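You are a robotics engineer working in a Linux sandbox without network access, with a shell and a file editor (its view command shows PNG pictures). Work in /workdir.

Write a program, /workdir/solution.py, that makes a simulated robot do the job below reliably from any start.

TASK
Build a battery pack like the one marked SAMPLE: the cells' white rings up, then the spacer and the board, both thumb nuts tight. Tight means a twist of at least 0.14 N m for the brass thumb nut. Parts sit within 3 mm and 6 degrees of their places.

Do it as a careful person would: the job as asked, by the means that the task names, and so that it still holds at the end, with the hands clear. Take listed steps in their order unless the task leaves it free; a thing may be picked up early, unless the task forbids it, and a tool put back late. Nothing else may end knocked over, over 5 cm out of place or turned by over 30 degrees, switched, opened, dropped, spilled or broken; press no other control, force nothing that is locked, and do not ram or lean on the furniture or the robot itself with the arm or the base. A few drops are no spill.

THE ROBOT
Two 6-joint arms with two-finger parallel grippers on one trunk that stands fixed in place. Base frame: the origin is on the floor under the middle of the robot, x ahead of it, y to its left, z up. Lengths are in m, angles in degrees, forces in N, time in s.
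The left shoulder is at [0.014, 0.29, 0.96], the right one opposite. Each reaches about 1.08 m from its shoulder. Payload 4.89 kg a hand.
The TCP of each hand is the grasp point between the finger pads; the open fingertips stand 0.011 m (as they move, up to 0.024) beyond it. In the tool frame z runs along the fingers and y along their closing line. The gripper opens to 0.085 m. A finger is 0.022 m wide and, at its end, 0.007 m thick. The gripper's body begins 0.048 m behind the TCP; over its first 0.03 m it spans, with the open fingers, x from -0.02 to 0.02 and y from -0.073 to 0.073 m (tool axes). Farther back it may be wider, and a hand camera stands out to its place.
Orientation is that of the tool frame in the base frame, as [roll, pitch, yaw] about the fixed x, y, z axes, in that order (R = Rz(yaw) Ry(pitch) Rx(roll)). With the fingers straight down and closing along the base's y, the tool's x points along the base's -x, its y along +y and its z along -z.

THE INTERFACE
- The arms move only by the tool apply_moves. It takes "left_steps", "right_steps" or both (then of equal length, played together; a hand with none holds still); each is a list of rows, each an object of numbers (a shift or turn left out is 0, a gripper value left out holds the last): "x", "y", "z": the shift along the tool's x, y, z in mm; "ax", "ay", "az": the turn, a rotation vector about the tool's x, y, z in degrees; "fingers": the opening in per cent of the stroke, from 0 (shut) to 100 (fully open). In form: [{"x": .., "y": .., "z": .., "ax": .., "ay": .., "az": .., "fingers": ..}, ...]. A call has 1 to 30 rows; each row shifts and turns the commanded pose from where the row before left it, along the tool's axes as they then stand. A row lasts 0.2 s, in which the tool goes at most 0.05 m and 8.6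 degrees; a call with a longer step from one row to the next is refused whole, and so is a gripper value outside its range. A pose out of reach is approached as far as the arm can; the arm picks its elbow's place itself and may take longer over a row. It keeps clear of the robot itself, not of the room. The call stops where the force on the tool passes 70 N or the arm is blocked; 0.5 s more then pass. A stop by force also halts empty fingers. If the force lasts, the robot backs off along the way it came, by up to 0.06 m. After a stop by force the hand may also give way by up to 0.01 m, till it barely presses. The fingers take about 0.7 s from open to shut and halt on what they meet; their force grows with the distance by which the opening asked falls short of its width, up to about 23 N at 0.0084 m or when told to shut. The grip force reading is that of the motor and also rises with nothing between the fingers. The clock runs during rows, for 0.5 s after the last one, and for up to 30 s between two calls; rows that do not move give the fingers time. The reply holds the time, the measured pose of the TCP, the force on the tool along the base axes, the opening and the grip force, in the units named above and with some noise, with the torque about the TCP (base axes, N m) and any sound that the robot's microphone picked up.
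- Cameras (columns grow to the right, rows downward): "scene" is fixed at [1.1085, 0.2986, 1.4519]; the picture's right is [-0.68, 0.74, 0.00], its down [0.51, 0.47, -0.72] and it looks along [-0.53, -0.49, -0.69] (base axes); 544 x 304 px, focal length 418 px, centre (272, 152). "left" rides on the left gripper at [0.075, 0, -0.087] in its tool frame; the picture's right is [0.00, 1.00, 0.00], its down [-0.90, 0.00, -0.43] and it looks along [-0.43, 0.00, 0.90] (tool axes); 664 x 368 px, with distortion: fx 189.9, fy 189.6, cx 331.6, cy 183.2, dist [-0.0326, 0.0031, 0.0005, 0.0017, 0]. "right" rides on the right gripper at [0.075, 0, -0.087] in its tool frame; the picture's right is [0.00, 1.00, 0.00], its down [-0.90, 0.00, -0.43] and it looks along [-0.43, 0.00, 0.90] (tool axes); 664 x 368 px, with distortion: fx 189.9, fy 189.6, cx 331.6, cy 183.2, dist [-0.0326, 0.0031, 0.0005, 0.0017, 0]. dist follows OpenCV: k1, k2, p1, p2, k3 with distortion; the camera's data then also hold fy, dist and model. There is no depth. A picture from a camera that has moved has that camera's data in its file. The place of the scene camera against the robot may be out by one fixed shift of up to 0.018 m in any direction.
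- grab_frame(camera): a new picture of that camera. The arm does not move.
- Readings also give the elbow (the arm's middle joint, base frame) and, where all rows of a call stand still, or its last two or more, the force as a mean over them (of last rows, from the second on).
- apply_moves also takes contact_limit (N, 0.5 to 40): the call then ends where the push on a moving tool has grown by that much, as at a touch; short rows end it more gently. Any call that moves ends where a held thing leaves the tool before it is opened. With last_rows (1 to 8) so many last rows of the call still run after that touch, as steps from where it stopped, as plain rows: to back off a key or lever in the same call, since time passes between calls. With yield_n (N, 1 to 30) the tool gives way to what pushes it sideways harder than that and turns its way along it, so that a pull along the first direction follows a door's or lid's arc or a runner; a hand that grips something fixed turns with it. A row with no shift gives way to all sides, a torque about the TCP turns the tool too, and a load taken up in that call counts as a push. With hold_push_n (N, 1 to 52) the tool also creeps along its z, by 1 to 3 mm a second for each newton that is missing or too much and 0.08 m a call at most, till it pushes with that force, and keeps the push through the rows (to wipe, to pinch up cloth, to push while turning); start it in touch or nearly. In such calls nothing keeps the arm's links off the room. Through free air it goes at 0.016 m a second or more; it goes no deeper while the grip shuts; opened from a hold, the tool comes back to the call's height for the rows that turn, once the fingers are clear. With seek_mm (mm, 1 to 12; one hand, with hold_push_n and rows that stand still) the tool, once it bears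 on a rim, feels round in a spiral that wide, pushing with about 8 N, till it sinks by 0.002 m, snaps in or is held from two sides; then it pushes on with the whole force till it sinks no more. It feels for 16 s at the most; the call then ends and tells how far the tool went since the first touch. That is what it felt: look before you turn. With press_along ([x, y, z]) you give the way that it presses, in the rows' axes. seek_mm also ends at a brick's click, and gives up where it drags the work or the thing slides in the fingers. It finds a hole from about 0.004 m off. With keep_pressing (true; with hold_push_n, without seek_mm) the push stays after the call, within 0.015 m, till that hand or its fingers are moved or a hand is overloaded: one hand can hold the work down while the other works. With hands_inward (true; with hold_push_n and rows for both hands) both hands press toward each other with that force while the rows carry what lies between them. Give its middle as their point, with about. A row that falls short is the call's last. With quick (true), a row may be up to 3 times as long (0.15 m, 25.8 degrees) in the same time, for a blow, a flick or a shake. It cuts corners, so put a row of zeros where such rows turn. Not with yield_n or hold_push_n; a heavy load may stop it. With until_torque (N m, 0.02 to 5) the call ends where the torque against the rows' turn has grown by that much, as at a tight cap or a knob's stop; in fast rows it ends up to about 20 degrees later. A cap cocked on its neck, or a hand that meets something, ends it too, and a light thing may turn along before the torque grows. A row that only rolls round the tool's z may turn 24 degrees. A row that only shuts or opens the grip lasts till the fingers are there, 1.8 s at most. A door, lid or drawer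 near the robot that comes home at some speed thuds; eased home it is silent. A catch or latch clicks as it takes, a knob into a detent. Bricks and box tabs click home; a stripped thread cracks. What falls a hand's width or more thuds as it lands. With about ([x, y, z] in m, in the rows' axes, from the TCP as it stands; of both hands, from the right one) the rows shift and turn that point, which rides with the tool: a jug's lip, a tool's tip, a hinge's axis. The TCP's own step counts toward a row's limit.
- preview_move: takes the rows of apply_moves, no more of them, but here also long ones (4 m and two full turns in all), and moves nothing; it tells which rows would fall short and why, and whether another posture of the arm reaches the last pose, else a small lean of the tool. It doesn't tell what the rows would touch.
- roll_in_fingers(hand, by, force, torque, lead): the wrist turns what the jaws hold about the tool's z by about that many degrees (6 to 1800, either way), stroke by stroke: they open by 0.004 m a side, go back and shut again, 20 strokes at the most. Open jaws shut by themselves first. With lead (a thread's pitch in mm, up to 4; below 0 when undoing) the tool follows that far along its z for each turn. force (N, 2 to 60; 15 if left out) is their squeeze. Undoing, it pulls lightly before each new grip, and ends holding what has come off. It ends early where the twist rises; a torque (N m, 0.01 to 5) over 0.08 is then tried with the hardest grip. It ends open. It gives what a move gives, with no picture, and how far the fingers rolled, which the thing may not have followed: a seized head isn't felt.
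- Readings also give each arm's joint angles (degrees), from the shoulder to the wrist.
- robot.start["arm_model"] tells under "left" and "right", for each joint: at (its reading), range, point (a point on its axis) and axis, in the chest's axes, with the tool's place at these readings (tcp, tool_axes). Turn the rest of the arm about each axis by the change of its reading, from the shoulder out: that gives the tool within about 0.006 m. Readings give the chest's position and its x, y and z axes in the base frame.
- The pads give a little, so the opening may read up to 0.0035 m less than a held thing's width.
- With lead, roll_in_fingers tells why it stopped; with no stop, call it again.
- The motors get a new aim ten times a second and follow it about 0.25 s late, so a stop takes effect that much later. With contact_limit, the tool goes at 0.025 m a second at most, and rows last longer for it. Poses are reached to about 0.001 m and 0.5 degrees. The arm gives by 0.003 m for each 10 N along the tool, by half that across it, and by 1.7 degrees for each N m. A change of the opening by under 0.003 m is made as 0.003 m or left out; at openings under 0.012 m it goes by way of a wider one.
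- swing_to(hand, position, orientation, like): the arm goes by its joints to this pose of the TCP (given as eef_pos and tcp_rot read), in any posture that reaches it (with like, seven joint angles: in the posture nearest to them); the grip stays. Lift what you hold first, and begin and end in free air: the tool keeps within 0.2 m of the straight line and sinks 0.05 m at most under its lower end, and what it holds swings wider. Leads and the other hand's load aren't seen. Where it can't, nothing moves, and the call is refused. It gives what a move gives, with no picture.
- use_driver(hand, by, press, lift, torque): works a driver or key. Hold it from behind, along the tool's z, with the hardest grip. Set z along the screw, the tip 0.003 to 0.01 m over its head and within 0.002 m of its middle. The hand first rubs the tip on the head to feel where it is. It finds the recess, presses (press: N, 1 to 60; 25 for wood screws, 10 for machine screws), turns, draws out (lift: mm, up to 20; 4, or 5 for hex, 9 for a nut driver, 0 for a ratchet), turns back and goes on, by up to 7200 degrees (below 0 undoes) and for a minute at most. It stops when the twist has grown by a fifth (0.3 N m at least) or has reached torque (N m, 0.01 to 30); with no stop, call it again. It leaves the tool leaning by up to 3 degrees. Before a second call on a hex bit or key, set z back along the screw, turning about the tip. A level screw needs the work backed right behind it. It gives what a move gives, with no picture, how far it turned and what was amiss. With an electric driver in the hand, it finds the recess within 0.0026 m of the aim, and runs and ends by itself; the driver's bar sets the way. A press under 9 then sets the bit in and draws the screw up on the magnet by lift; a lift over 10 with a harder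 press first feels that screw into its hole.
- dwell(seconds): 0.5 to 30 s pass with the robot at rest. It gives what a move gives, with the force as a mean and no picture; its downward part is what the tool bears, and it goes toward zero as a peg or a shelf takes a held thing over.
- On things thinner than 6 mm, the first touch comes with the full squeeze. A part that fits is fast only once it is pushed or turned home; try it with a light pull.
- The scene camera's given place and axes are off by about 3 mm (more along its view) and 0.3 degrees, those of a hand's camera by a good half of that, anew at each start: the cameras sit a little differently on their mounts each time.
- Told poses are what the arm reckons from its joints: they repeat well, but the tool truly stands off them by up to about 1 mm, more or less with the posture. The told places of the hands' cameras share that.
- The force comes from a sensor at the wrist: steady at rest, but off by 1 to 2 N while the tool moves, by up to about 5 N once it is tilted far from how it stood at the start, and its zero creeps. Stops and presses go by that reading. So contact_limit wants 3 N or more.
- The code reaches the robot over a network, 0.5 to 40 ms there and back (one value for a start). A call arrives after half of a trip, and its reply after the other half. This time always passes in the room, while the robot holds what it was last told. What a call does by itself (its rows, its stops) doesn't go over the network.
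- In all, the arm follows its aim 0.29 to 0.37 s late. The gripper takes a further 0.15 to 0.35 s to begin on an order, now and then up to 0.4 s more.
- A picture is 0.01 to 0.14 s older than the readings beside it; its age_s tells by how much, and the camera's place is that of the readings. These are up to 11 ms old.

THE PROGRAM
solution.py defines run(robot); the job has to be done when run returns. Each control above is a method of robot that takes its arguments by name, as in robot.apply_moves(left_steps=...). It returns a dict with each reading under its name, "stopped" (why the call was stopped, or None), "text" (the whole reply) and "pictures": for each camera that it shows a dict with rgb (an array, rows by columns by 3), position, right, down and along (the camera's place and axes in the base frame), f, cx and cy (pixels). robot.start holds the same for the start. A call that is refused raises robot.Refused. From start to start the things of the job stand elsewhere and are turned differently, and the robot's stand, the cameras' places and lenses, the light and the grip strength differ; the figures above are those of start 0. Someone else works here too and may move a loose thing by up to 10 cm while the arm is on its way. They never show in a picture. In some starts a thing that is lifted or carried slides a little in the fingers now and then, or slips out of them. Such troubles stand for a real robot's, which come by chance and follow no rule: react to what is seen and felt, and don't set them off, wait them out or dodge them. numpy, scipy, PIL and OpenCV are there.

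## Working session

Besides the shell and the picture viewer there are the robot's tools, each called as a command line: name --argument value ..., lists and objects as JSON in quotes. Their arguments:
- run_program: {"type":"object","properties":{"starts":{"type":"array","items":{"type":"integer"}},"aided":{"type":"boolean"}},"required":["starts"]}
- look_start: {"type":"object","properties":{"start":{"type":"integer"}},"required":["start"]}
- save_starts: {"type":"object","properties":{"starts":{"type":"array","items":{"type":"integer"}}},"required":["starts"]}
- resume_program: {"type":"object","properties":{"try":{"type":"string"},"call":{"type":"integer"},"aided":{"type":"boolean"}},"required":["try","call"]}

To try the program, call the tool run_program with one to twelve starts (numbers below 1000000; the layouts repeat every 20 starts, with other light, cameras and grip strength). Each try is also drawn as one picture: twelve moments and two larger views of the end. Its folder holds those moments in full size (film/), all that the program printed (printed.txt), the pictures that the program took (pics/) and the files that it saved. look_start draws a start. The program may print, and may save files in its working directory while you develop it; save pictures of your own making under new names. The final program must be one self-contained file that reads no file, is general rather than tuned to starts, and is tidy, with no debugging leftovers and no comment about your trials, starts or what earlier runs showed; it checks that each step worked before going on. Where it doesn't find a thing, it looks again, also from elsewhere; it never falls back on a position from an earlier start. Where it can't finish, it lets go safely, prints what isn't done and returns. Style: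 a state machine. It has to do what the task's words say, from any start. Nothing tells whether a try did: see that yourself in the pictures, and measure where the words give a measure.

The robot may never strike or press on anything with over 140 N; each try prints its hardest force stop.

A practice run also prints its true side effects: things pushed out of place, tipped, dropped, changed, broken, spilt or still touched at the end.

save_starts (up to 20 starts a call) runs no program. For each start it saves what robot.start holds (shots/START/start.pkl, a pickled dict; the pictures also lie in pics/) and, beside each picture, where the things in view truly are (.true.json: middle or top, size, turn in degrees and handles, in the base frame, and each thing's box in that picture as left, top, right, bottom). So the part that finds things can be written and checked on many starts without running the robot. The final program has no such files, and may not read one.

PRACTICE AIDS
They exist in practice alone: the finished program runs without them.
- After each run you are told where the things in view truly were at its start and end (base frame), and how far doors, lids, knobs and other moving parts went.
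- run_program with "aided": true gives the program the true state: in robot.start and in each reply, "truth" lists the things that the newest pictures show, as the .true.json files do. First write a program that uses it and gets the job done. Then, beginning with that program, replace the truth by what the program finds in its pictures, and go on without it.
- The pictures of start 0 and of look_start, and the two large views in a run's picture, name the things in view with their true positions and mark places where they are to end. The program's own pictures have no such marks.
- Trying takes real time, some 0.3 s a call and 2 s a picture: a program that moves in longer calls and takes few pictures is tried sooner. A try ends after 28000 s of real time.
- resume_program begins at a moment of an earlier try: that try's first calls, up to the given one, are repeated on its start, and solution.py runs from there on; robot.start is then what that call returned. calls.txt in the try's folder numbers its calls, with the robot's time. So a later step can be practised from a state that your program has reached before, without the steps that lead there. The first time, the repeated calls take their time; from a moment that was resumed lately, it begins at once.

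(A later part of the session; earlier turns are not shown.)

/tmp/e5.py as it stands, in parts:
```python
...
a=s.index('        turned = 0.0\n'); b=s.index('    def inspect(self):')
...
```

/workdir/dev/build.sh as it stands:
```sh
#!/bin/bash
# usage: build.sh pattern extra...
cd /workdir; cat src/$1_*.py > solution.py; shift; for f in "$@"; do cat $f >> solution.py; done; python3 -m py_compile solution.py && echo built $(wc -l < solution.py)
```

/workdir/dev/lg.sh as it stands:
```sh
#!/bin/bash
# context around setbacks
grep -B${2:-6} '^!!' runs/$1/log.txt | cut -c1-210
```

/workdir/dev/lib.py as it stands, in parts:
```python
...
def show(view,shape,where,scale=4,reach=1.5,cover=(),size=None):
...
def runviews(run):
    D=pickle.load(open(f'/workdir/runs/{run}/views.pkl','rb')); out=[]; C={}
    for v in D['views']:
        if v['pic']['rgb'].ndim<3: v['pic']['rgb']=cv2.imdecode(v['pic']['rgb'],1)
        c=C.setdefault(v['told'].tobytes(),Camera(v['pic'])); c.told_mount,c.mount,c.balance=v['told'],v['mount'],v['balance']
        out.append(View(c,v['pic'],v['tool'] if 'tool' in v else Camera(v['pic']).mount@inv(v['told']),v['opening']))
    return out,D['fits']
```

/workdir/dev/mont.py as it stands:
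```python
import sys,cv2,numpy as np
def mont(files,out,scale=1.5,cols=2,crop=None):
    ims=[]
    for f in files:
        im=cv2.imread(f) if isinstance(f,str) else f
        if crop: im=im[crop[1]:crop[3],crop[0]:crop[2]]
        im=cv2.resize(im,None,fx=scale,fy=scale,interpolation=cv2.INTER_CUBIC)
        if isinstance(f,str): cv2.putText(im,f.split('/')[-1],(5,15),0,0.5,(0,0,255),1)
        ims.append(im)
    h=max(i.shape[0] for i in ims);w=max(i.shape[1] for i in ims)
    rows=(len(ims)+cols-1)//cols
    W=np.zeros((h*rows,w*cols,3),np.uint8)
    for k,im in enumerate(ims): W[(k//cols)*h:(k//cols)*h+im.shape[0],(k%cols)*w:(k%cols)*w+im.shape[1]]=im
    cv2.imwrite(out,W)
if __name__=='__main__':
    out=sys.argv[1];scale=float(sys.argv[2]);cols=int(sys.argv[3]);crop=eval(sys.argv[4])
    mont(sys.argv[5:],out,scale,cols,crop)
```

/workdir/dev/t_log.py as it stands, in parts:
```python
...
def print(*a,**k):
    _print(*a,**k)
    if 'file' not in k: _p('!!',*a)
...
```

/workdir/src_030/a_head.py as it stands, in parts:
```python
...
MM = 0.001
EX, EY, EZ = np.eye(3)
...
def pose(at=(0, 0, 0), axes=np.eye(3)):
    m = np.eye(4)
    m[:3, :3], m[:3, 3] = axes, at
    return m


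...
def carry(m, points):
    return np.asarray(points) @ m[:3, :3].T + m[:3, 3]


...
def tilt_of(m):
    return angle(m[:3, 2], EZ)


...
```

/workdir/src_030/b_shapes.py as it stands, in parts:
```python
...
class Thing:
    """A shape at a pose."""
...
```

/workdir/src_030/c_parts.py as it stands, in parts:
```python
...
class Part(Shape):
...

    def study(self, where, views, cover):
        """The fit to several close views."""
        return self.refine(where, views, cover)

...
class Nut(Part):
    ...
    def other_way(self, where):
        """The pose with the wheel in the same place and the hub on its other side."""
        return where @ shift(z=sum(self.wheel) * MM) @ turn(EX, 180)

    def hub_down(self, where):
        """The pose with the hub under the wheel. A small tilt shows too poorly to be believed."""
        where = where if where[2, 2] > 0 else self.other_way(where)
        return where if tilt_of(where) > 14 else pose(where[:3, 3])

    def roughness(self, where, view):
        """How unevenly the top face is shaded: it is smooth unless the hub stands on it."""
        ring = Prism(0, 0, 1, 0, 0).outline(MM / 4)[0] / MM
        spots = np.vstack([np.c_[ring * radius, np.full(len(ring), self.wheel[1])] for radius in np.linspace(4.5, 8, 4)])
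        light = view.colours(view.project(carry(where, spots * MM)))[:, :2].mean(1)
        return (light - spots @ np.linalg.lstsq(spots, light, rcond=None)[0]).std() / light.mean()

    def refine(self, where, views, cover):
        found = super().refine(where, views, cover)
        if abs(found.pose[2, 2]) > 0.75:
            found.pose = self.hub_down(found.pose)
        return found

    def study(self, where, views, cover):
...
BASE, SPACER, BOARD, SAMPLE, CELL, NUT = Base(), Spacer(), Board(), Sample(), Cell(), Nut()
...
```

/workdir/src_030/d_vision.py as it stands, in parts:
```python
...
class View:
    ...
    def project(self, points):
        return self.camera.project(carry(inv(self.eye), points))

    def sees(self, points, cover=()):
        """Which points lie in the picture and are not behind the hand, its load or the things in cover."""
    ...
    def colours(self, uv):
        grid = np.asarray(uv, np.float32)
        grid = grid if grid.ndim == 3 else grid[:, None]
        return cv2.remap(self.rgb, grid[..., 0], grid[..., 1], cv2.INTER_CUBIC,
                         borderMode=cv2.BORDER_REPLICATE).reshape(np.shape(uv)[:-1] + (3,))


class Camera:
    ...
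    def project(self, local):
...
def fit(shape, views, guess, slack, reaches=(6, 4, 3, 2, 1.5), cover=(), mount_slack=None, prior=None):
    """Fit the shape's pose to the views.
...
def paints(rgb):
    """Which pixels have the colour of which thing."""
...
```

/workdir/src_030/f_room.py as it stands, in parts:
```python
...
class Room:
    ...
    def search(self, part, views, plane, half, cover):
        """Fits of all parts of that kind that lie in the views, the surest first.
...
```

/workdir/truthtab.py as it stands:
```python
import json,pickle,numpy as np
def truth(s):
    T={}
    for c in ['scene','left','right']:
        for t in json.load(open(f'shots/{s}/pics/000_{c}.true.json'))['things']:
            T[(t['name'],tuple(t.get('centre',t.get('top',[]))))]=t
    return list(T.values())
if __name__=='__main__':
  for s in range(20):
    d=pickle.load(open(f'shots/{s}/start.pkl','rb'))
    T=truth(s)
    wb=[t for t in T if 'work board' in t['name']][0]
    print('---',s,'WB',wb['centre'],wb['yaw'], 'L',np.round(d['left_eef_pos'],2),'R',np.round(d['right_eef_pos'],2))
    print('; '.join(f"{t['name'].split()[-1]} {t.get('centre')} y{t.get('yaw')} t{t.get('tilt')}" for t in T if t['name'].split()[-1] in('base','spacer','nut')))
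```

```bash
cd /workdir && ls -t dev | head -20; dev/lg.sh 030_start250 200 | cut -c1-200 | grep -n -i -E "nut|setback" | head -40
```

```text
tq.sh
t_noroll.py
t_probe.py
x_head.py
o28.py
lib2.py
o27.py
o26.py
o25.py
o24.py
o23.py
o22.py
o21.py
homes.py
o20.py
vw.py
lib.py
t_log.py
t_check.py
t_nut9.py
10:  search nut views [3, 4] [([570, 149, 750], 1.0), ([526, -58, 744], 1.0), ([543, -154, 755], 0.67), ([547, -118, 755], 0.64), ([543, -184, 756], 0.63)]
30:  search nut views [13, 14] [([567, 148, 754], 1.0), ([522, -57, 746], 0.97), ([544, -117, 759], 0.68), ([543, -137, 759], 0.66), ([543, -182, 759], 0.66), ([544, -165, 758], 0.62)]
44:!! Setback in choose_site: the base has left the right hand
52:  search nut views [19, 20] [([566, 148, 754], 1.0), ([524, -58, 748], 1.0), ([543, -137, 759], 0.72), ([544, -165, 759], 0.7), ([544, -118, 759], 0.65)]
241:  search nut views [73, 74, 75] [([523, -58, 747], 0.99)]
242:  examine nut [522.1, -57.1, 748.6] rpy [10.6, -9.4, -0.9] moved [-1.5, 0.4, 0.9] best [(0.69, 26), (0.69, 17), (0.69, 14), (0.68, 30)]
245:  take right nut w=0.0216 held [-0.8, 0.0, 24.3] rpy [180.0, 14.2, 180.0] tool [521.1, -57.2, 772.9] rpy [-180.0, -0.1, -132.4]
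246:!! Setback in fetch_part: the nut has left the right hand
253:  search nut views [76, 77] [([567, 148, 754], 1.0), ([523, -52, 748], 0.98), ([544, -117, 759], 0.68), ([544, -169, 759], 0.67), ([544, -137, 759], 0.65)]
258:  search nut views [78, 79, 80] [([522, -52, 747], 1.0)]
259:  examine nut [522.0, -53.9, 746.7] rpy [-8.8, 11.3, 91.5] moved [-1.4, -1.8, -0.9] best [(0.62, 30), (0.62, 14), (0.62, 6), (0.6, 15)]
262:!! Setback in fetch_part: the right arm was stopped in row 1 (right hand): the held thing left the tool; the commanded pose is now the measured one
269:  search nut views [81, 82] [([567, 148, 754], 1.0), ([501, -69, 746], 1.0), ([544, -170, 759], 0.75), ([544, -143, 759], 0.74), ([544, -118, 759], 0.67)]
274:  search nut views [83, 84, 85] [([500, -70, 746], 1.0), ([535, -118, 758], 0.75)]
275:  examine nut [499.8, -70.1, 745.7] rpy [0.0, 0.0, 0.0] moved [-1.0, -0.7, -0.2] best [(0.94, 2), (0.93, 4), (0.93, 4), (0.91, 5)]
278:  take right nut w=0.0216 held [0.2, 0.0, 22.0] rpy [180.0, 0.2, 180.0] tool [500.1, -70.2, 767.7] rpy [179.7, -0.2, -165.3]
280:  look #86 right [24, 28, 113, 140, 90, 10] nut held [-0.5, -0.1, 22.6] rpy [-180.0, 0.6, -180.0] d [0.7, -0.1, -0.5, 0.0, -0.4, 0.0]
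283:  look #87 right [27, 35, 82, 116, 90, 27] nut held [0.2, -0.0, 21.8] rpy [-180.0, 0.5, -180.0] d [-0.7, 0.1, 0.8, 0.0, 0.1, -0.0]
286:  look #88 right [24, 42, 72, 114, 90, 25] nut held [-0.0, -0.2, 22.2] rpy [180.0, -0.4, -180.0] d [0.2, -0.1, -0.4, -0.0, 0.9, -0.0]
292:  gauge ['nut'] [4.1] shares [(0.84, 58), (0.81, 55)]
297:  search nut views [90, 91, 92] [([567, 149, 754], 1.0)]
298:  examine nut [566.6, 148.6, 754.7] rpy [0.0, 0.0, 0.0] moved [-0.2, 0.7, 0.8] best [(1.0, 6), (1.0, 5), (1.0, 5), (1.0, 3)]
301:  take left nut w=0.022 held [-0.1, 0.0, 21.7] rpy [180.0, 0.1, 180.0] tool [566.5, 148.4, 776.4] rpy [179.9, -0.1, 164.8]
303:  look #93 left [15, 28, 110, 138, 90, 0] nut held [-0.6, -0.2, 22.7] rpy [-180.0, -0.4, 180.0] d [0.5, -0.2, -1.0, 0.0, 0.5, -0.0]
306:  look #94 left [15, 25, 98, 123, 90, 15] nut held [0.5, -0.3, 21.6] rpy [180.0, -1.6, -180.0] d [-1.1, -0.1, 1.1, -0.0, 1.2, 0.0]
309:  look #95 left [14, 33, 90, 124, 91, 14] nut held [-0.0, -0.2, 22.2] rpy [180.0, -2.3, 180.0] d [0.6, 0.1, -0.7, 0.0, 0.7, 0.0]
315:  gauge ['nut'] [4.4] shares [(0.48, 35), (0.72, 41)]
316:== tighten_nut t=819.6 cpu=100 mem=193 call=510
319:  gauge ['nut'] [3.2] shares [(0.78, 47), (0.76, 45)]
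332:  gauge ['nut'] [-0.1] shares [(0.96, 66), (0.96, 67)]
333:== tighten_nut t=1055.1 cpu=102 mem=193 call=558
336:  gauge ['nut'] [4.6] shares [(0.81, 63), (0.81, 63)]
352:  gauge ['nut'] [-0.5] shares [(1.0, 80), (0.56, 35)]
353:== tighten_nut t=1386.8 cpu=104 mem=193 call=614
356:  gauge ['nut'] [-0.2] shares [(1.0, 62), (1.0, 62)]
368:  gauge ['nut'] [-0.6] shares [(0.97, 69), (0.62, 32)]
369:== tighten_nut t=1544.7 cpu=106 mem=193 call=650
372:  gauge ['nut'] [-0.0] shares [(0.93, 76), (0.94, 78)]
383:  gauge ['nut'] [-0.3] shares [(0.94, 76), (0.94, 76)]
384:== tighten_nut t=1639.1 cpu=108 mem=193 call=688
```

```bash
cd /workdir && for r in 027_start230 024_start210 020_start50 020_start30; do echo $r; grep -n -E "examine nut|take .* nut|search nut views \[[0-9]+, [0-9]+, [0-9]+\]" runs/$r/log.txt | cut -c1-190 | head -6; done; python3 - <<'E'
import sys; sys.path.insert(0,'/workdir')
from truthtab import truth
for t in truth(10):
    if 'nut' in t['name']: print(t)
E
```

```text
027_start230
240:  search nut views [72, 73, 74] [([525, -59, 747], 0.95)]
241:  examine nut [523.6, -57.8, 748.2] rpy [5.4, -13.0, -0.6] moved [-0.8, -0.7, 1.2] best [(0.7, 14), (0.68, 22), (0.68, 18), (0.66, 25)]
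244:  take right nut w=0.0215 held [3.6, 0.0, 23.6] rpy [180.0, -0.4, 180.0] tool [521.3, -58.8, 772.0] rpy [179.9, 14.5, -157.9]
255:  search nut views [77, 78, 79] [([562, -9, 753], 1.0)]
256:  examine nut [560.9, -8.3, 754.3] rpy [0.0, 0.0, 0.0] moved [-1.1, 0.0, 2.1] best [(0.95, 5), (0.95, 4), (0.94, 2), (0.94, 2)]
259:  take right nut w=0.0218 held [-0.3, 0.0, 21.7] rpy [180.0, 0.1, 180.0] tool [560.7, -8.5, 776.0] rpy [179.7, -0.1, -165.0]
024_start210
210:  search nut views [65, 66, 67] [([524, -58, 749], 0.99)]
211:  examine nut [523.0, -57.8, 751.9] rpy [180.0, 0.0, 0.0] moved [-1.7, 3.6, 3.2] best [(0.7, 11), (0.69, 31), (0.69, 17), (0.68, 15)]
214:  take right nut w=0.0219 held [-8.4, 0.0, 20.5] rpy [0.0, -50.3, 0.0] tool [533.4, -57.8, 771.4] rpy [179.6, -50.3, -179.7]
225:  search nut views [70, 71, 72] [([565, -11, 759], 0.92)]
226:  examine nut [565.5, -11.6, 759.0] rpy [158.4, 87.2, -23.4] moved [3.2, -1.2, -0.4] best [(0.91, 93), (0.9, 93), (0.9, 93), (0.75, 85)]
229:  take right nut w=0.0219 held [1.9, 0.0, 19.4] rpy [180.0, 43.0, 180.0] tool [552.0, -11.1, 773.1] rpy [-179.4, 49.6, 178.7]
020_start50
25:  search nut views [13, 14, 15] [([569, 148, 755], 1.0)]
26:  examine nut [568.1, 149.8, 757.6] rpy [180.0, 0.0, 0.0] moved [-3.7, -1.0, 2.1] best [(0.94, 4), (0.88, 173)]
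29:  take right nut w=0.0208 held [8.3, 0.0, 19.7] rpy [0.0, 49.9, 0.0] tool [558.4, 149.2, 776.6] rpy [-179.7, 49.9, -179.6]
40:  search nut views [18, 19, 20] [([552, 150, 755], 1.0)]
41:  examine nut [552.1, 151.2, 757.3] rpy [180.0, 0.0, 0.0] moved [-8.3, 0.7, -2.3] best [(0.94, 5), (0.9, 4), (0.9, 3), (0.9, 3)]
44:  take right nut w=0.0208 held [8.4, 0.0, 19.9] rpy [0.0, 49.8, 0.0] tool [542.3, 151.0, 776.6] rpy [-179.9, 49.8, -179.9]
020_start30
25:  search nut views [13, 14, 15] [([525, -58, 749], 0.99)]
26:  examine nut [524.9, -57.5, 747.9] rpy [1.4, 19.2, -177.7] moved [-2.7, -1.4, -1.3] best [(0.7, 19), (0.7, 16), (0.69, 22), (0.69, 16)]
29:  take right nut w=0.022 held [3.2, 0.0, 22.2] rpy [180.0, -0.0, 180.0] tool [520.6, -56.9, 769.9] rpy [179.8, 19.3, 177.8]
40:  search nut views [18, 19, 20] [([565, -11, 752], 1.0)]
41:  examine nut [563.9, -9.5, 754.3] rpy [0.0, 0.0, 0.0] moved [-0.3, 0.5, 0.6] best [(0.94, 3), (0.85, 173)]
44:  take right nut w=0.0217 held [-0.5, 0.0, 22.4] rpy [180.0, -0.4, 180.0] tool [563.3, -9.7, 776.7] rpy [179.9, 0.4, -165.2]
{'name': 'brass thumb nut', 'centre': [0.567, 0.149, 0.754], 'size': [0.022, 0.021, 0.012], 'yaw': -72.0, 'tilt': 0, 'foot_top_z': [0.748, 0.76], 'box': [510, 84, 525, 97]}
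{'name': 'brass thumb nut', 'centre': [0.524, -0.058, 0.748], 'size': [0.022, 0.021, 0.012], 'yaw': 92.0, 'tilt': 22, 'foot_top_z': [0.738, 0.757], 'box': [411, 57, 425, 71]}
```

```bash
cd /workdir && cat > dev/o29.py <<'E'
exec(open('/workdir/dev/lib.py').read())
ims=[]
for run,ns in (('030_start250',(73,74,75)),('030_start250',(78,79,80)),('027_start230',(72,73,74)),('024_start210',(65,66,67))):
    V,F=runviews(run); vs=[V[n] for n in ns]
    g=pose((.524,-.058 if ns[0]!=78 else -.053,.748))
    print(run,ns)
    for sub in ((0,1,2),(0,1),(0,2),(1,2),(0,),(1,),(2,)):
        f=NUT.study(g,[vs[i] for i in sub],[])
        print('  ',sub,round(f.share,2),f.count,np.round(f.pose[:3,3]*1e3,1),'tilt',round(tilt_of(f.pose)),'way',round(np.degrees(np.arctan2(f.pose[1,2],f.pose[0,2]))))
        if sub==(0,1,2): best=f
    ims+=[show(v,NUT,best.pose,9,size=(380,330)) for v in vs]
mont(ims,'v/a7.png',1,3)
E
python3 dev/o29.py
```

```text
030_start250 (73, 74, 75)
   (0, 1, 2) 0.69 227 [522.3 -58.9 747.1] tilt 17 way 136
   (0, 1) 0.91 199 [522.8 -57.9 747.9] tilt 22 way 177
   (0, 2) 0.76 167 [523.5 -60.  745.1] tilt 23 way 150
   (1, 2) 0.71 155 [522.8 -56.1 744.5] tilt 15 way -134
   (0,) 1.0 109 [523.9 -60.8 744. ] tilt 24 way 147
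   (1,) 1.0 109 [522.7 -56.9 746.7] tilt 15 way -129
   (2,) 0.96 105 [520.1 -57.7 756.1] tilt 27 way -150
030_start250 (78, 79, 80)
   (0, 1, 2) 0.62 205 [521.9 -53.7 746.9] tilt 0 way 0
   (0, 1) 0.83 181 [522.5 -53.3 750.5] tilt 180 way -90
   (0, 2) 0.7 153 [522.8 -54.8 745.4] tilt 21 way 146
   (1, 2) 0.71 156 [522.8 -50.9 743.8] tilt 15 way -130
   (0,) 0.99 109 [523.5 -55.6 744.2] tilt 23 way 148
   (1,) 0.99 108 [522.5 -52.  750.3] tilt 180 way -90
   (2,) 0.98 107 [518.2 -53.1 758.9] tilt 0 way 0
027_start230 (72, 73, 74)
   (0, 1, 2) 0.69 227 [523.6 -57.8 748.2] tilt 14 way -158
   (0, 1) 0.94 206 [524.  -57.9 748.4] tilt 19 way -166
   (0, 2) 0.73 159 [525.8 -60.8 745.3] tilt 28 way 145
   (1, 2) 0.7 153 [523.5 -56.6 744.8] tilt 14 way -128
   (0,) 1.0 110 [525.3 -59.8 745.9] tilt 18 way 179
   (1,) 1.0 110 [523.4 -57.3 746.9] tilt 14 way -132
   (2,) 0.89 97 [518.7 -59.3 763.4] tilt 21 way 148
024_start210 (65, 66, 67)
   (0, 1, 2) 0.7 230 [523.  -57.8 751.8] tilt 180 way -90
   (0, 1) 0.91 200 [523.6 -57.5 749.1] tilt 19 way -178
   (0, 2) 0.79 172 [524.8 -59.6 746.6] tilt 24 way 147
   (1, 2) 0.72 158 [523.3 -55.9 746. ] tilt 15 way -133
   (0,) 1.0 109 [525.  -60.2 745.8] tilt 24 way 145
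   (1,) 0.95 105 [523.4 -55.7 745.2] tilt 15 way -138
   (2,) 0.99 108 [520.6 -58.6 759.2] tilt 24 way 160
```

View /workdir/v/a7.png

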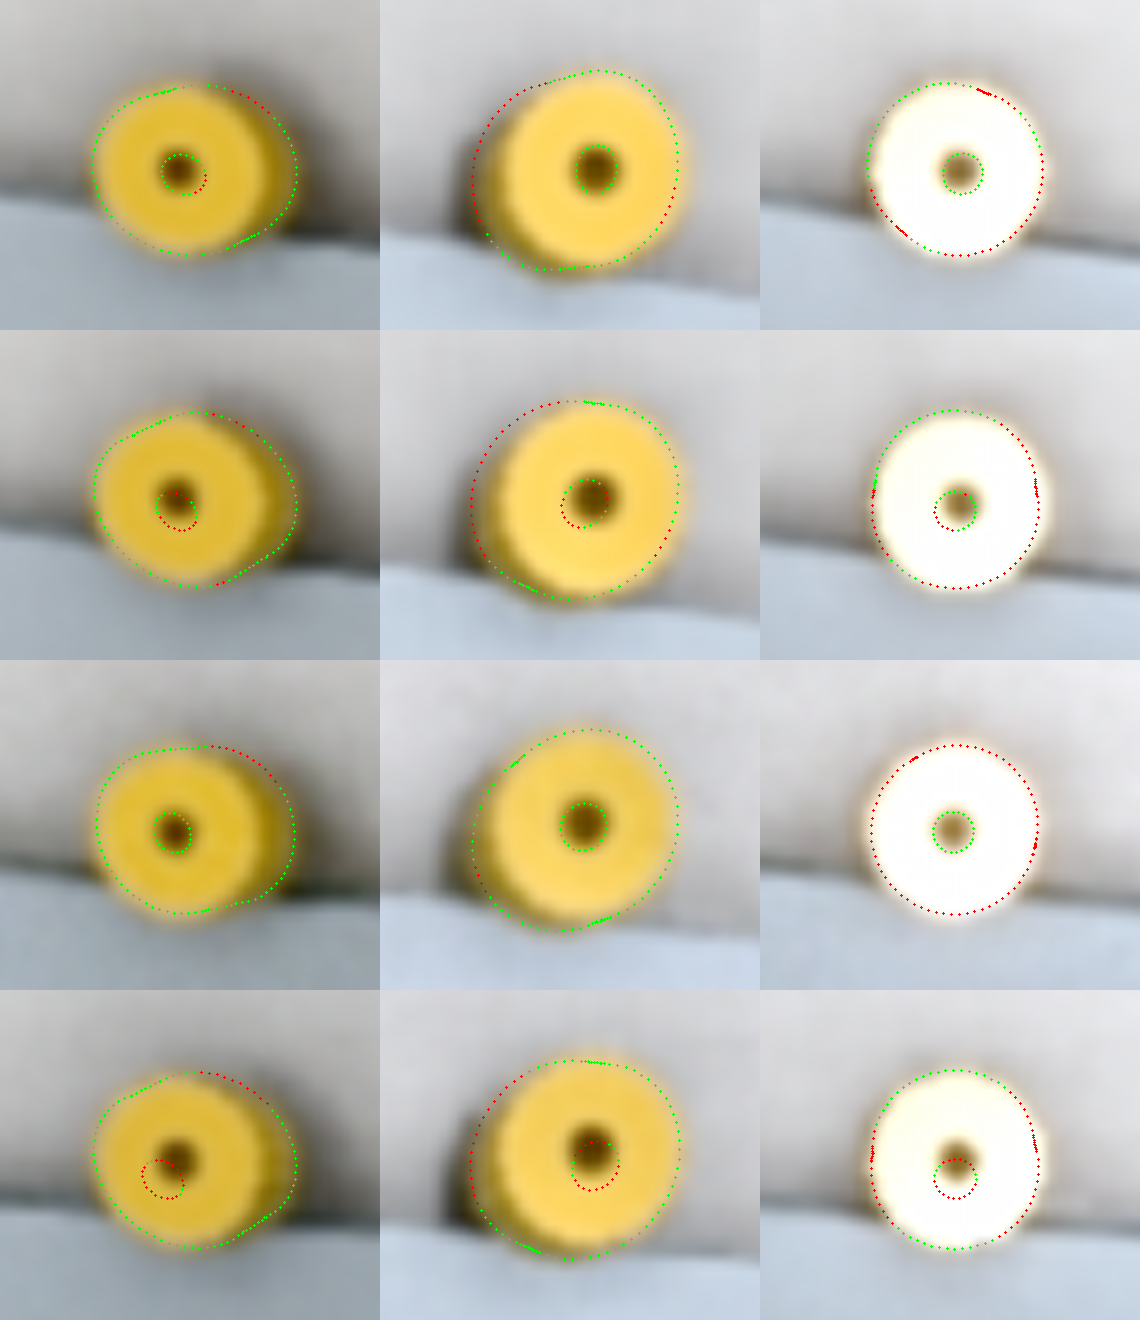

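```bash
cd /workdir && nproc && cat > dev/o30.py <<'E'
exec(open('/workdir/dev/lib.py').read())
import re,os
from multiprocessing import Pool
cv2.setNumThreads(1)
def one(run):
    out=[]
    L=open(f'runs/{run}/log.txt').read().split('\n'); V=None
    for i,l in enumerate(L):
        m=re.match(r'  search nut views \[(\d+), (\d+), (\d+)\] \[\(\[(-?\d+), (-?\d+), (-?\d+)\], ([\d.]+)\)',l)
        if not m or not L[i+1].startswith('  examine nut'): continue
        if V is None: V,F=runviews(run)
        n=list(map(int,m.groups()[:6])); vs=[V[k] for k in n[:3]]; g=pose(np.array(n[3:])*MM)
        skin=Thing(NUT,g).skin
        col=[float(paints(v.colours(v.project(skin)))['nut'].mean()) for v in vs]
        keep=[v for v,c in zip(vs,col) if c>0.4] or vs
        guesses=[g,NUT.other_way(g)]+NUT.guesses(pose(g[:3,3]+NUT.origin*MM*EZ))
        f=max((fit(NUT,keep,q,NUT.slack,(9,6,4,3,2,1.5),[]) for q in guesses),key=lambda e:e.share+.02*abs(e.pose[2,2]))
        raw=f.pose if f.pose[2,2]>0 else NUT.other_way(f.pose)
        r1=np.median([NUT.roughness(NUT.hub_down(f.pose),v) for v in keep]); r2=np.median([NUT.roughness(raw,v) for v in keep])
        old=re.search(r'rpy (\[.*?\])',L[i+1]).group(1)
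        out.append(f"{run} {n[:3]} col {np.round(col,2)} share {f.share:.2f} tilt {tilt_of(f.pose):.0f} rough {r1:.3f} {r2:.3f} old {old}")
    return out
runs=[r for r in sorted(os.listdir('runs')) if r[:3]>='023' and os.path.exists(f'runs/{r}/views.pkl')]
with Pool(8) as p:
    open('/tmp/o30.txt','w').write('\n'.join(sum(p.map(one,runs,1),[]))+'\n')
E
OMP_NUM_THREADS=1 OPENBLAS_NUM_THREADS=1 timeout 560 python3 dev/o30.py; wc -l /tmp/o30.txt; python3 - <<'E'
import re,numpy as np
L=open('/tmp/o30.txt').read().strip().split('\n')
norm=[]
for l in L:
    col=[float(x) for x in re.search(r'col \[(.*?)\]',l).group(1).split()]
    r=[float(x) for x in re.search(r'rough (\S+) (\S+)',l).groups()]
    sh=float(re.search(r'share (\S+)',l).group(1))
    if min(col)<.6 or max(r)>.025 or sh<.85 or 'old [0.0, 0.0, 0.0]' not in l: print(l)
    else: norm.append([min(col),*r,sh])
norm=np.array(norm); print(len(norm),norm.min(0),norm.max(0))
E
```

```text
2
184 /tmp/o30.txt
023_start11 [13, 14, 15] col [0.96 0.81 0.85] share 0.98 tilt 3 rough 0.015 0.014 old [180.0, 0.0, 0.0]
023_start11 [18, 19, 20] col [0.88 0.81 0.84] share 1.00 tilt 1 rough 0.016 0.016 old [-25.4, 87.8, -109.6]
023_start11 [23, 24, 25] col [0.81 0.98 0.9 ] share 0.91 tilt 178 rough 0.077 0.082 old [180.0, 0.0, 0.0]
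023_start11 [28, 29, 30] col [0.93 0.87 0.94] share 1.00 tilt 2 rough 0.014 0.014 old [-3.9, 89.6, -86.1]
023_start13 [13, 14, 15] col [0.99 0.83 0.86] share 0.99 tilt 2 rough 0.017 0.017 old [180.0, 0.0, 0.0]
023_start13 [18, 19, 20] col [0.85 0.96 0.87] share 0.95 tilt 3 rough 0.022 0.019 old [180.0, 0.0, 0.0]
023_start17 [13, 14, 15] col [0.98 0.91 0.95] share 0.98 tilt 4 rough 0.017 0.015 old [180.0, 0.0, 0.0]
023_start17 [18, 19, 20] col [0.65 0.48 0.66] share 0.89 tilt 87 rough 0.047 0.047 old [-179.9, 87.3, -0.9]
023_start17 [26, 27, 28] col [0.85 0.97 0.9 ] share 0.97 tilt 174 rough 0.094 0.094 old [180.0, 0.0, 0.0]
023_start17 [31, 32, 33] col [0.66 0.58 0.66] share 0.84 tilt 89 rough 0.080 0.080 old [-2.3, 89.0, 92.3]
023_start8 [13, 14, 15] col [1.   0.69 0.8 ] share 0.96 tilt 10 rough 0.022 0.018 old [180.0, 0.0, 0.0]
023_start8 [18, 19, 20] col [0.61 0.6  0.67] share 0.73 tilt 90 rough 0.055 0.055 old [-5.1, 89.9, 95.1]
023_start8 [25, 26, 27] col [0.97 0.89 0.98] share 0.93 tilt 174 rough 0.065 0.069 old [180.0, 0.0, 0.0]
023_start8 [30, 31, 32] col [0.65 0.62 0.78] share 0.74 tilt 89 rough 0.060 0.060 old [-4.1, 89.4, 94.1]
024_start202 [65, 66, 67] col [0.98 1.   0.99] share 0.83 tilt 6 rough 0.017 0.014 old [0.0, 0.0, 0.0]
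024_start209 [59, 60, 61] col [0.99 0.87 0.93] share 0.79 tilt 6 rough 0.018 0.018 old [0.0, 0.0, 0.0]
024_start209 [76, 77, 78] col [0.7  0.63 0.85] share 0.86 tilt 87 rough 0.122 0.122 old [-20.0, 87.0, 155.0]
024_start210 [65, 66, 67] col [0.98 0.92 0.61] share 0.70 tilt 11 rough 0.048 0.011 old [180.0, 0.0, 0.0]
024_start210 [70, 71, 72] col [0.7  0.49 0.72] share 0.91 tilt 93 rough 0.035 0.035 old [158.4, 87.2, -23.4]
026_start204 [87, 88, 89] col [0.66 0.99 0.85] share 0.95 tilt 9 rough 0.027 0.018 old [0.0, 0.0, 0.0]
026_start212 [80, 81, 82] col [0.78 0.58 0.76] share 0.76 tilt 92 rough 0.063 0.063 old [161.0, 88.0, 64.0]
026_start212 [85, 86, 87] col [0.86 0.66 0.77] share 0.84 tilt 88 rough 0.037 0.037 old [2.5, 87.8, -92.5]
026_start212 [93, 94, 95] col [0.83 0.56 0.75] share 0.81 tilt 91 rough 0.062 0.062 old [-119.2, 88.2, 144.8]
026_start212 [98, 99, 100] col [0.87 0.65 0.78] share 0.79 tilt 87 rough 0.044 0.044 old [-18.4, 83.9, -116.6]
026_start212 [103, 104, 105] col [0.65 0.6  0.78] share 0.75 tilt 96 rough 0.083 0.083 old [161.2, 84.2, 63.8]
026_start212 [111, 112, 113] col [0.77 0.6  0.76] share 0.73 tilt 92 rough 0.064 0.064 old [161.0, 88.3, 64.0]
026_start212 [119, 120, 121] col [0.78 0.55 0.75] share 0.77 tilt 89 rough 0.057 0.057 old [-18.7, 89.1, -116.3]
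026_start212 [124, 125, 126] col [0.64 0.61 0.79] share 0.77 tilt 96 rough 0.084 0.084 old [-154.7, 83.7, 109.7]
026_start212 [132, 133, 134] col [0.81 0.57 0.78] share 0.79 tilt 91 rough 0.063 0.063 old [161.0, 89.0, 64.0]
026_start214 [72, 73, 74] col [0.91 0.87 0.87] share 0.95 tilt 168 rough 0.128 0.129 old [180.0, 0.0, 0.0]
026_start214 [80, 81, 82] col [0.96 0.96 0.99] share 0.95 tilt 9 rough 0.071 0.073 old [180.0, 0.0, 0.0]
026_start214 [85, 86, 87] col [0.92 0.94 0.94] share 0.94 tilt 5 rough 0.074 0.075 old [180.0, 0.0, 0.0]
026_start214 [90, 91, 92] col [0.85 0.93 0.92] share 0.91 tilt 171 rough 0.093 0.095 old [180.0, 0.0, 0.0]
026_start214 [95, 96, 97] col [0.65 0.5  0.71] share 0.83 tilt 94 rough 0.035 0.035 old [-158.4, 85.4, 23.4]
027_start222 [70, 71, 72] col [0.98 0.97 0.93] share 0.76 tilt 9 rough 0.017 0.012 old [0.0, 0.0, 0.0]
027_start229 [73, 74, 75] col [0.74 0.63 0.84] share 0.85 tilt 89 rough 0.100 0.100 old [-62.4, 86.7, 112.7]
027_start230 [72, 73, 74] col [0.99 0.88 0.1 ] share 0.95 tilt 19 rough 0.014 0.014 old [5.4, -13.0, -0.6]
028_start242 [67, 68, 69] col [0.97 0.99 0.97] share 0.82 tilt 4 rough 0.015 0.012 old [0.0, 0.0, 0.0]
028_start242 [78, 79, 80] col [0.92 0.96 0.89] share 0.89 tilt 175 rough 0.073 0.093 old [180.0, 0.0, 0.0]
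028_start242 [95, 96, 97] col [0.93 0.81 0.81] share 0.95 tilt 174 rough 0.081 0.091 old [180.0, 0.0, 0.0]
028_start242 [98, 99, 100] col [0.93 0.87 0.96] share 0.98 tilt 173 rough 0.086 0.090 old [180.0, 0.0, 0.0]
028_start242 [103, 104, 105] col [0.7  0.57 0.75] share 0.89 tilt 89 rough 0.040 0.040 old [5.6, 89.2, -79.5]
030_start249 [61, 62, 63] col [0.99 0.97 0.99] share 0.81 tilt 6 rough 0.013 0.011 old [0.0, 0.0, 0.0]
030_start249 [78, 79, 80] col [0.69 0.61 0.87] share 0.86 tilt 87 rough 0.062 0.062 old [2.1, 87.8, 177.9]
030_start250 [73, 74, 75] col [0.97 1.   0.65] share 0.69 tilt 30 rough 0.007 0.007 old [10.6, -9.4, -0.9]
030_start250 [78, 79, 80] col [0.99 1.   0.66] share 0.63 tilt 14 rough 0.018 0.018 old [-8.8, 11.3, 91.5]
138 [0.63  0.008 0.008 0.85 ] [1.    0.023 0.023 1.   ]
```

```bash
cd /workdir && cat > dev/o31.py <<'E'
exec(open('/workdir/dev/lib.py').read())
import re,os
R=[]
for run in [r for r in sorted(os.listdir('runs')) if r[:3]>='023' and os.path.exists(f'runs/{r}/views.pkl')]:
    L=open(f'runs/{run}/log.txt').read().split('\n'); V=None
    for i,l in enumerate(L):
        m=re.match(r'  search nut views \[(\d+), (\d+), (\d+)\] \[\(\[(-?\d+), (-?\d+), (-?\d+)\], ([\d.]+)\)',l)
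        if not m or not L[i+1].startswith('  examine nut'): continue
        if V is None: V,F=runviews(run)
        n=list(map(int,m.groups()[:6])); g=pose(np.array(n[3:])*MM); skin=Thing(NUT,g).skin
        for k in n[:3]: R.append((round(float(np.median(V[k].colours(V[k].project(skin))[:,2])),2),run,k))
R.sort(); print(len(R),R[len(R)//2],R[-25:])
E
timeout 560 python3 dev/o31.py
```

```text
552 (0.19, '026_start212', 73) [(0.53, '026_start212', 120), (0.54, '023_start17', 19), (0.54, '026_start212', 94), (0.54, '030_start234', 62), (0.55, '026_start214', 96), (0.55, '027_start226', 68), (0.55, '028_start234', 62), (0.56, '024_start216', 66), (0.56, '027_start227', 68), (0.58, '030_start245', 75), (0.59, '026_start206', 66), (0.59, '027_start225', 68), (0.6, '028_start237', 68), (0.62, '024_start205', 66), (0.64, '028_start242', 72), (0.65, '023_start17', 26), (0.66, '026_start212', 66), (0.66, '030_start244', 73), (0.68, '023_start17', 36), (0.68, '030_start250', 84), (0.7, '028_start232', 68), (1.21, '024_start210', 67), (1.22, '030_start250', 75), (1.22, '030_start250', 80), (1.29, '027_start230', 74)]
```

```bash
cd /workdir && python3 - <<'E'
exec(open('/workdir/dev/sub.py').read())
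sub('src/c_parts.py','''    def hub_down(self, where):
        """The pose with the hub under the wheel. A small tilt shows too poorly to be believed."""
        where = where if where[2, 2] > 0 else self.other_way(where)
        return where if tilt_of(where) > 14 else pose(where[:3, 3])
''','''    def hub_down(self, where, least_tilt=14):
        """The pose with the hub under the wheel. A small tilt shows too poorly to be believed."""
        where = where if where[2, 2] > 0 else self.other_way(where)
        return where if tilt_of(where) >= least_tilt else pose(where[:3, 3])

    def dazzles(self, where, view):
        """Whether glare has washed its colour out."""
        return np.median(view.colours(view.project(carry(where, self.skin)))[:, 2]) > 0.9
''')
sub('src/c_parts.py','''    def study(self, where, views, cover):
        guesses = [where,''','''    def study(self, where, views, cover):
        views = [view for view in views if not self.dazzles(where, view)] or views
        guesses = [where,''')
sub('src/c_parts.py','''            found.pose = self.hub_down(found.pose)
            roughness = [self.roughness(found.pose, view) for view in views if view.sees(found.pose[None, :3, 3], cover)[0]]
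''','''            as_seen, found.pose = self.hub_down(found.pose, 0), self.hub_down(found.pose)
            roughness = [self.roughness(as_seen, view) for view in views if view.sees(as_seen[None, :3, 3], cover)[0]]
''')
E
sed -i 's/for sub in .*/for sub in ((0,1,2),):/' dev/o29.py && python3 dev/o29.py; for r in 027_start222 030_start249; do grep -n -E "examine nut|take .* nut|Setback" runs/$r/log.txt | cut -c1-190 | head -8; done
```

```text
030_start250 (73, 74, 75)
   (0, 1, 2) 0.69 227 [522.3 -58.9 747.1] tilt 17 way 136
030_start250 (78, 79, 80)
   (0, 1, 2) 0.62 205 [521.9 -53.7 746.9] tilt 0 way 0
027_start230 (72, 73, 74)
   (0, 1, 2) 0.69 227 [523.6 -57.8 748.2] tilt 14 way -158
024_start210 (65, 66, 67)
   (0, 1, 2) 0.7 230 [523.  -57.8 751.8] tilt 180 way -90
56:!! Setback in set_base: the base has left the right hand
238:  examine nut [616.8, -333.1, 753.7] rpy [0.0, 0.0, 0.0] moved [-0.4, 1.8, 0.9] best [(0.57, 72), (0.56, 73), (0.56, 69), (0.55, 68)]
241:  take right nut w=0.0216 held [0.0, 0.0, 22.5] rpy [180.0, -0.1, 180.0] tool [616.7, -332.8, 776.2] rpy [-180.0, 0.1, -165.2]
253:  examine nut [777.9, -322.8, 753.7] rpy [0.0, 0.0, 0.0] moved [-0.2, -0.0, 0.5] best [(0.95, 6), (0.94, 4), (0.94, 3), (0.94, 3)]
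256:  take right nut w=0.0212 held [0.8, 0.0, 21.2] rpy [180.0, -0.6, 180.0] tool [778.5, -322.8, 774.9] rpy [-179.9, 0.6, -165.2]
276:  examine nut [605.5, -8.1, 752.8] rpy [0.0, 0.0, 0.0] moved [-0.6, 0.8, 0.0] best [(0.96, 6), (0.93, 3), (0.93, 3), (0.93, 1)]
279:  take left nut w=0.0212 held [0.2, 0.0, 22.7] rpy [180.0, 0.0, 180.0] tool [605.7, -8.1, 775.5] rpy [-179.7, 0.0, 165.1]
291:  examine nut [622.1, -10.1, 753.0] rpy [0.0, 0.0, 0.0] moved [-0.1, -0.7, 1.1] best [(0.95, 5), (0.94, 7), (0.94, 3), (0.94, 3)]
202:  examine nut [587.7, -321.2, 754.3] rpy [0.0, 0.0, 0.0] moved [0.7, 0.3, 0.0] best [(0.61, 97), (0.6, 97), (0.6, 97), (0.57, 97)]
205:  take right nut w=0.0212 held [0.4, 0.0, 22.4] rpy [180.0, -0.3, 180.0] tool [588.0, -321.3, 776.7] rpy [179.8, 0.3, -165.2]
217:  examine nut [744.8, -322.8, 754.4] rpy [0.0, 0.0, 0.0] moved [-0.3, -0.1, 0.6] best [(1.0, 6), (1.0, 5), (1.0, 5), (0.99, 3)]
220:  take right nut w=0.022 held [0.4, 0.0, 21.9] rpy [180.0, 0.0, 180.0] tool [745.1, -322.3, 776.3] rpy [180.0, 0.0, -165.1]
221:!! Setback in fetch_part: the nut has left the right hand
234:  examine nut [744.8, -322.2, 754.2] rpy [0.0, 0.0, 0.0] moved [1.5, -0.7, -0.0] best [(0.96, 8), (0.96, 6), (0.96, 4), (0.96, 4)]
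237:  take right nut w=0.0212 held [0.1, 0.0, 21.5] rpy [180.0, -0.2, 180.0] tool [744.8, -322.7, 775.7] rpy [-179.5, 0.2, 180.0]
258:  examine nut [575.3, 59.5, 750.4] rpy [2.1, 87.8, 177.9] moved [-0.0, -0.6, -0.5] best [(0.87, 88), (0.86, 87), (0.83, 86), (0.61, 90)]Traceback (most recent call last):
  File "<stdin>", line 2, in <module>
  File "<string>", line 2, in sub
FileNotFoundError: [Errno 2] No such file or directory: '/workdir/src/src/c_parts.py'
```

```bash
cd /workdir && python3 - <<'E'
exec(open('/workdir/dev/sub.py').read())
sub('c_parts.py','''    def hub_down(self, where):
        """The pose with the hub under the wheel. A small tilt shows too poorly to be believed."""
        where = where if where[2, 2] > 0 else self.other_way(where)
        return where if tilt_of(where) > 14 else pose(where[:3, 3])
''','''    def hub_down(self, where, least_tilt=14):
        """The pose with the hub under the wheel. A small tilt shows too poorly to be believed."""
        where = where if where[2, 2] > 0 else self.other_way(where)
        return where if tilt_of(where) >= least_tilt else pose(where[:3, 3])

    def dazzles(self, where, view):
        """Whether glare has washed its colour out."""
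        return np.median(view.colours(view.project(carry(where, self.skin)))[:, 2]) > 0.9
''')
sub('c_parts.py','''    def study(self, where, views, cover):
        guesses = [where,''','''    def study(self, where, views, cover):
        views = [view for view in views if not self.dazzles(where, view)] or views
        guesses = [where,''')
sub('c_parts.py','''            found.pose = self.hub_down(found.pose)
            roughness = [self.roughness(found.pose, view) for view in views if view.sees(found.pose[None, :3, 3], cover)[0]]
''','''            as_seen, found.pose = self.hub_down(found.pose, 0), self.hub_down(found.pose)
            roughness = [self.roughness(as_seen, view) for view in views if view.sees(as_seen[None, :3, 3], cover)[0]]
''')
E
python3 dev/o29.py
cat > dev/o32.py <<'E'
exec(open('/workdir/dev/lib.py').read())
ims=[]
for run,ns,at in (('027_start222',(70,71,72),(.617,-.333,.754)),('030_start249',(61,62,63),(.588,-.321,.754)),('028_start242',(67,68,69),(.617,-.333,.754))):
    V,F=runviews(run); vs=[V[n] for n in ns]
    print([ (round(f[2],2),f[3],np.round(f[4][:3,3]*1e3).tolist()) for f in F if f[0]=='nut' and f[1]==list(ns)][::4])
    f=NUT.study(pose(at),vs,[])
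    ims+=[show(v,NUT,f.pose,5,size=(380,330)) for v in vs]
mont(ims,'v/a7.png',1,3)
E
python3 dev/o32.py
```

```text
030_start250 (73, 74, 75)
   (0, 1, 2) 0.91 199 [522.8 -57.9 747.9] tilt 22 way 177
030_start250 (78, 79, 80)
   (0, 1, 2) 0.83 181 [522.5 -53.3 747.5] tilt 0 way 0
027_start230 (72, 73, 74)
   (0, 1, 2) 0.94 206 [524.  -57.9 748.4] tilt 19 way -166
024_start210 (65, 66, 67)
   (0, 1, 2) 0.91 200 [523.6 -57.5 749.1] tilt 19 way -178
[(np.float64(0.73), 241, [617.0, -333.0, 754.0]), (np.float64(0.7), 229, [616.0, -333.0, 754.0]), (np.float64(0.44), 149, [614.0, -334.0, 757.0]), (np.float64(0.47), 157, [618.0, -333.0, 755.0]), (np.float64(0.56), 179, [617.0, -308.0, 755.0]), (np.float64(0.55), 177, [617.0, -308.0, 755.0]), (np.float64(0.56), 167, [620.0, -308.0, 748.0]), (np.float64(0.52), 165, [618.0, -308.0, 756.0]), (np.float64(0.51), 157, [621.0, -349.0, 749.0]), (np.float64(0.43), 129, [620.0, -352.0, 755.0]), (np.float64(0.54), 156, [622.0, -349.0, 746.0]), (np.float64(0.46), 151, [622.0, -349.0, 751.0])]
[(np.float64(0.81), 264, [587.0, -321.0, 754.0]), (np.float64(0.8), 263, [587.0, -321.0, 754.0]), (np.float64(0.54), 180, [585.0, -322.0, 758.0]), (np.float64(0.55), 180, [588.0, -321.0, 756.0]), (np.float64(0.48), 149, [587.0, -337.0, 752.0]), (np.float64(0.43), 129, [587.0, -337.0, 751.0]), (np.float64(0.46), 147, [587.0, -337.0, 752.0]), (np.float64(0.5), 164, [587.0, -337.0, 753.0]), (np.float64(0.6), 198, [588.0, -288.0, 757.0]), (np.float64(0.44), 131, [586.0, -289.0, 756.0]), (np.float64(0.49), 165, [588.0, -288.0, 757.0]), (np.float64(0.61), 200, [588.0, -288.0, 757.0])]
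[(np.float64(0.8), 264, [617.0, -334.0, 754.0]), (np.float64(0.78), 256, [616.0, -334.0, 754.0]), (np.float64(0.46), 155, [615.0, -334.0, 758.0]), (np.float64(0.51), 168, [618.0, -334.0, 755.0]), (np.float64(0.65), 189, [620.0, -287.0, 747.0]), (np.float64(0.49), 148, [619.0, -287.0, 747.0]), (np.float64(0.49), 149, [619.0, -287.0, 746.0]), (np.float64(0.59), 185, [619.0, -288.0, 749.0]), (np.float64(0.54), 170, [622.0, -348.0, 749.0]), (np.float64(0.54), 161, [621.0, -350.0, 752.0]), (np.float64(0.53), 155, [622.0, -348.0, 749.0]), (np.float64(0.46), 146, [621.0, -350.0, 753.0]), (np.float64(0.54), 173, [618.0, -309.0, 755.0]), (np.float64(0.54), 174, [618.0, -308.0, 755.0]), (np.float64(0.45), 147, [620.0, -310.0, 747.0]), (np.float64(0.55), 165, [620.0, -310.0, 752.0])]
```

View /workdir/v/a7.png

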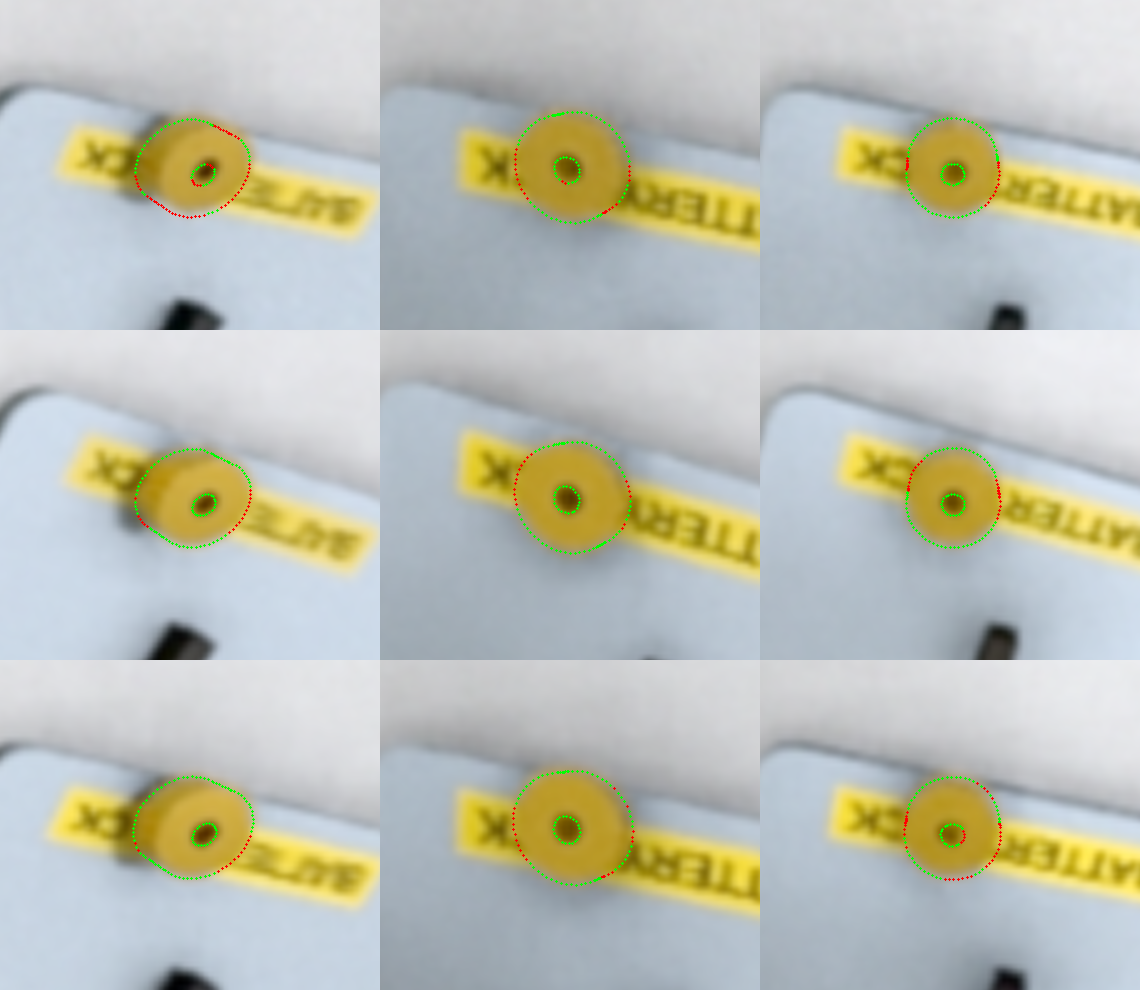

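```bash
cd /workdir && for r in 024 025 026 027 028 029 030; do cat runs/${r}_start*/printed.txt 2>/dev/null; done | grep -i setback | cut -c1-110 | sort | uniq -c | sort -rn; ls runs | cut -c1-3 | sort | uniq -c | tail -8
```

```text
      9 Setback in survey: the left hand has no free way
      9 Setback in fetch_part: the fingers met something on their way to the nut
      5 Setback in seat_part: the nut has left the right hand
      5 Setback in fetch_part: the right hand has missed the nut
      4 Setback in set_base: the base has left the right hand
      4 Setback in seat_part: the spacer does not go home
      3 Setback in seat_part: the spacer has left the right hand
      3 Setback in fetch_part: the nut is not where it was
      2 Setback in fetch_part: the nut has left the right hand
      2 Setback in fetch_part: the left hand has missed the cell
      2 Setback in fetch_part: the fingers met something on their way to the spacer
      2 Setback in choose_site: the base has left the right hand
      1 Setback in tighten_nut: the nut did not get tight: it turns too hard, or the strokes slip, at about 0.20 N m
      1 Setback in set_base: the base met something on its way down
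      1 Setback in seat_part: the nut has left the left hand
      1 Setback in seat_part: the base is not where it was
      1 Setback in recover: the left arm was stopped in row 1 (right hand): the held thing left the tool; the commande
      1 Setback in put_back: the nut has left the right hand
      1 Setback in put_back: the nut has left the left hand
      1 Setback in put_back: row 6 steps farther than a row can; nothing moved
      1 Setback in fetch_part: the right hand has missed the spacer
      1 Setback in fetch_part: the right arm was stopped in row 1 (right hand): the held thing left the tool; the comm
      1 Setback in fetch_part: the nut has left the left hand
      1 Setback in fetch_part: the cell is not where it was
      1 Setback in fetch_part: no hand can get at the nut
      1 Setback in calibrate: the left hand has no free way
      4 022
      4 023
     12 024
     12 026
     12 027
     12 028
      1 029
     10 030
```

```bash
cd /workdir && dev/build.sh '[a-g]' && awk 'length>120' solution.py | wc -l && awk '{print length}' solution.py | sort -n | tail -3 && python3 -m pyflakes solution.py; python3 - <<'E'
import ast,re
s=open('/workdir/solution.py').read(); t=ast.parse(s)
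names=[n.name for n in ast.walk(t) if isinstance(n,(ast.FunctionDef,ast.ClassDef))]
names+=[x.id for n in ast.walk(t) if isinstance(n,(ast.Assign,ast.For)) for tt in (n.targets if isinstance(n,ast.Assign) else [n.target]) for x in ast.walk(tt) if isinstance(x,ast.Name)]
names+=[x.attr for n in ast.walk(t) if isinstance(n,ast.Assign) for tt in n.targets for x in ast.walk(tt) if isinstance(x,ast.Attribute)]
print([n for n in set(names) if len(re.findall(r'\b'+n+r'\b',s))<2])
for f in ast.walk(t):
    if isinstance(f,ast.FunctionDef):
        st={x.id for x in ast.walk(f) if isinstance(x,ast.Name) and isinstance(x.ctx,ast.Store)}|{a.arg for a in f.args.args}
        ld={x.id for x in ast.walk(f) if isinstance(x,ast.Name) and isinstance(x.ctx,ast.Load)}
        if st-ld-{'_','self'}: print(f.name,st-ld-{'_','self'})
E
```

```text
built 1806
13
123
125
127
[]
pinches {'where'}
python3.13: No module named pyflakes
```

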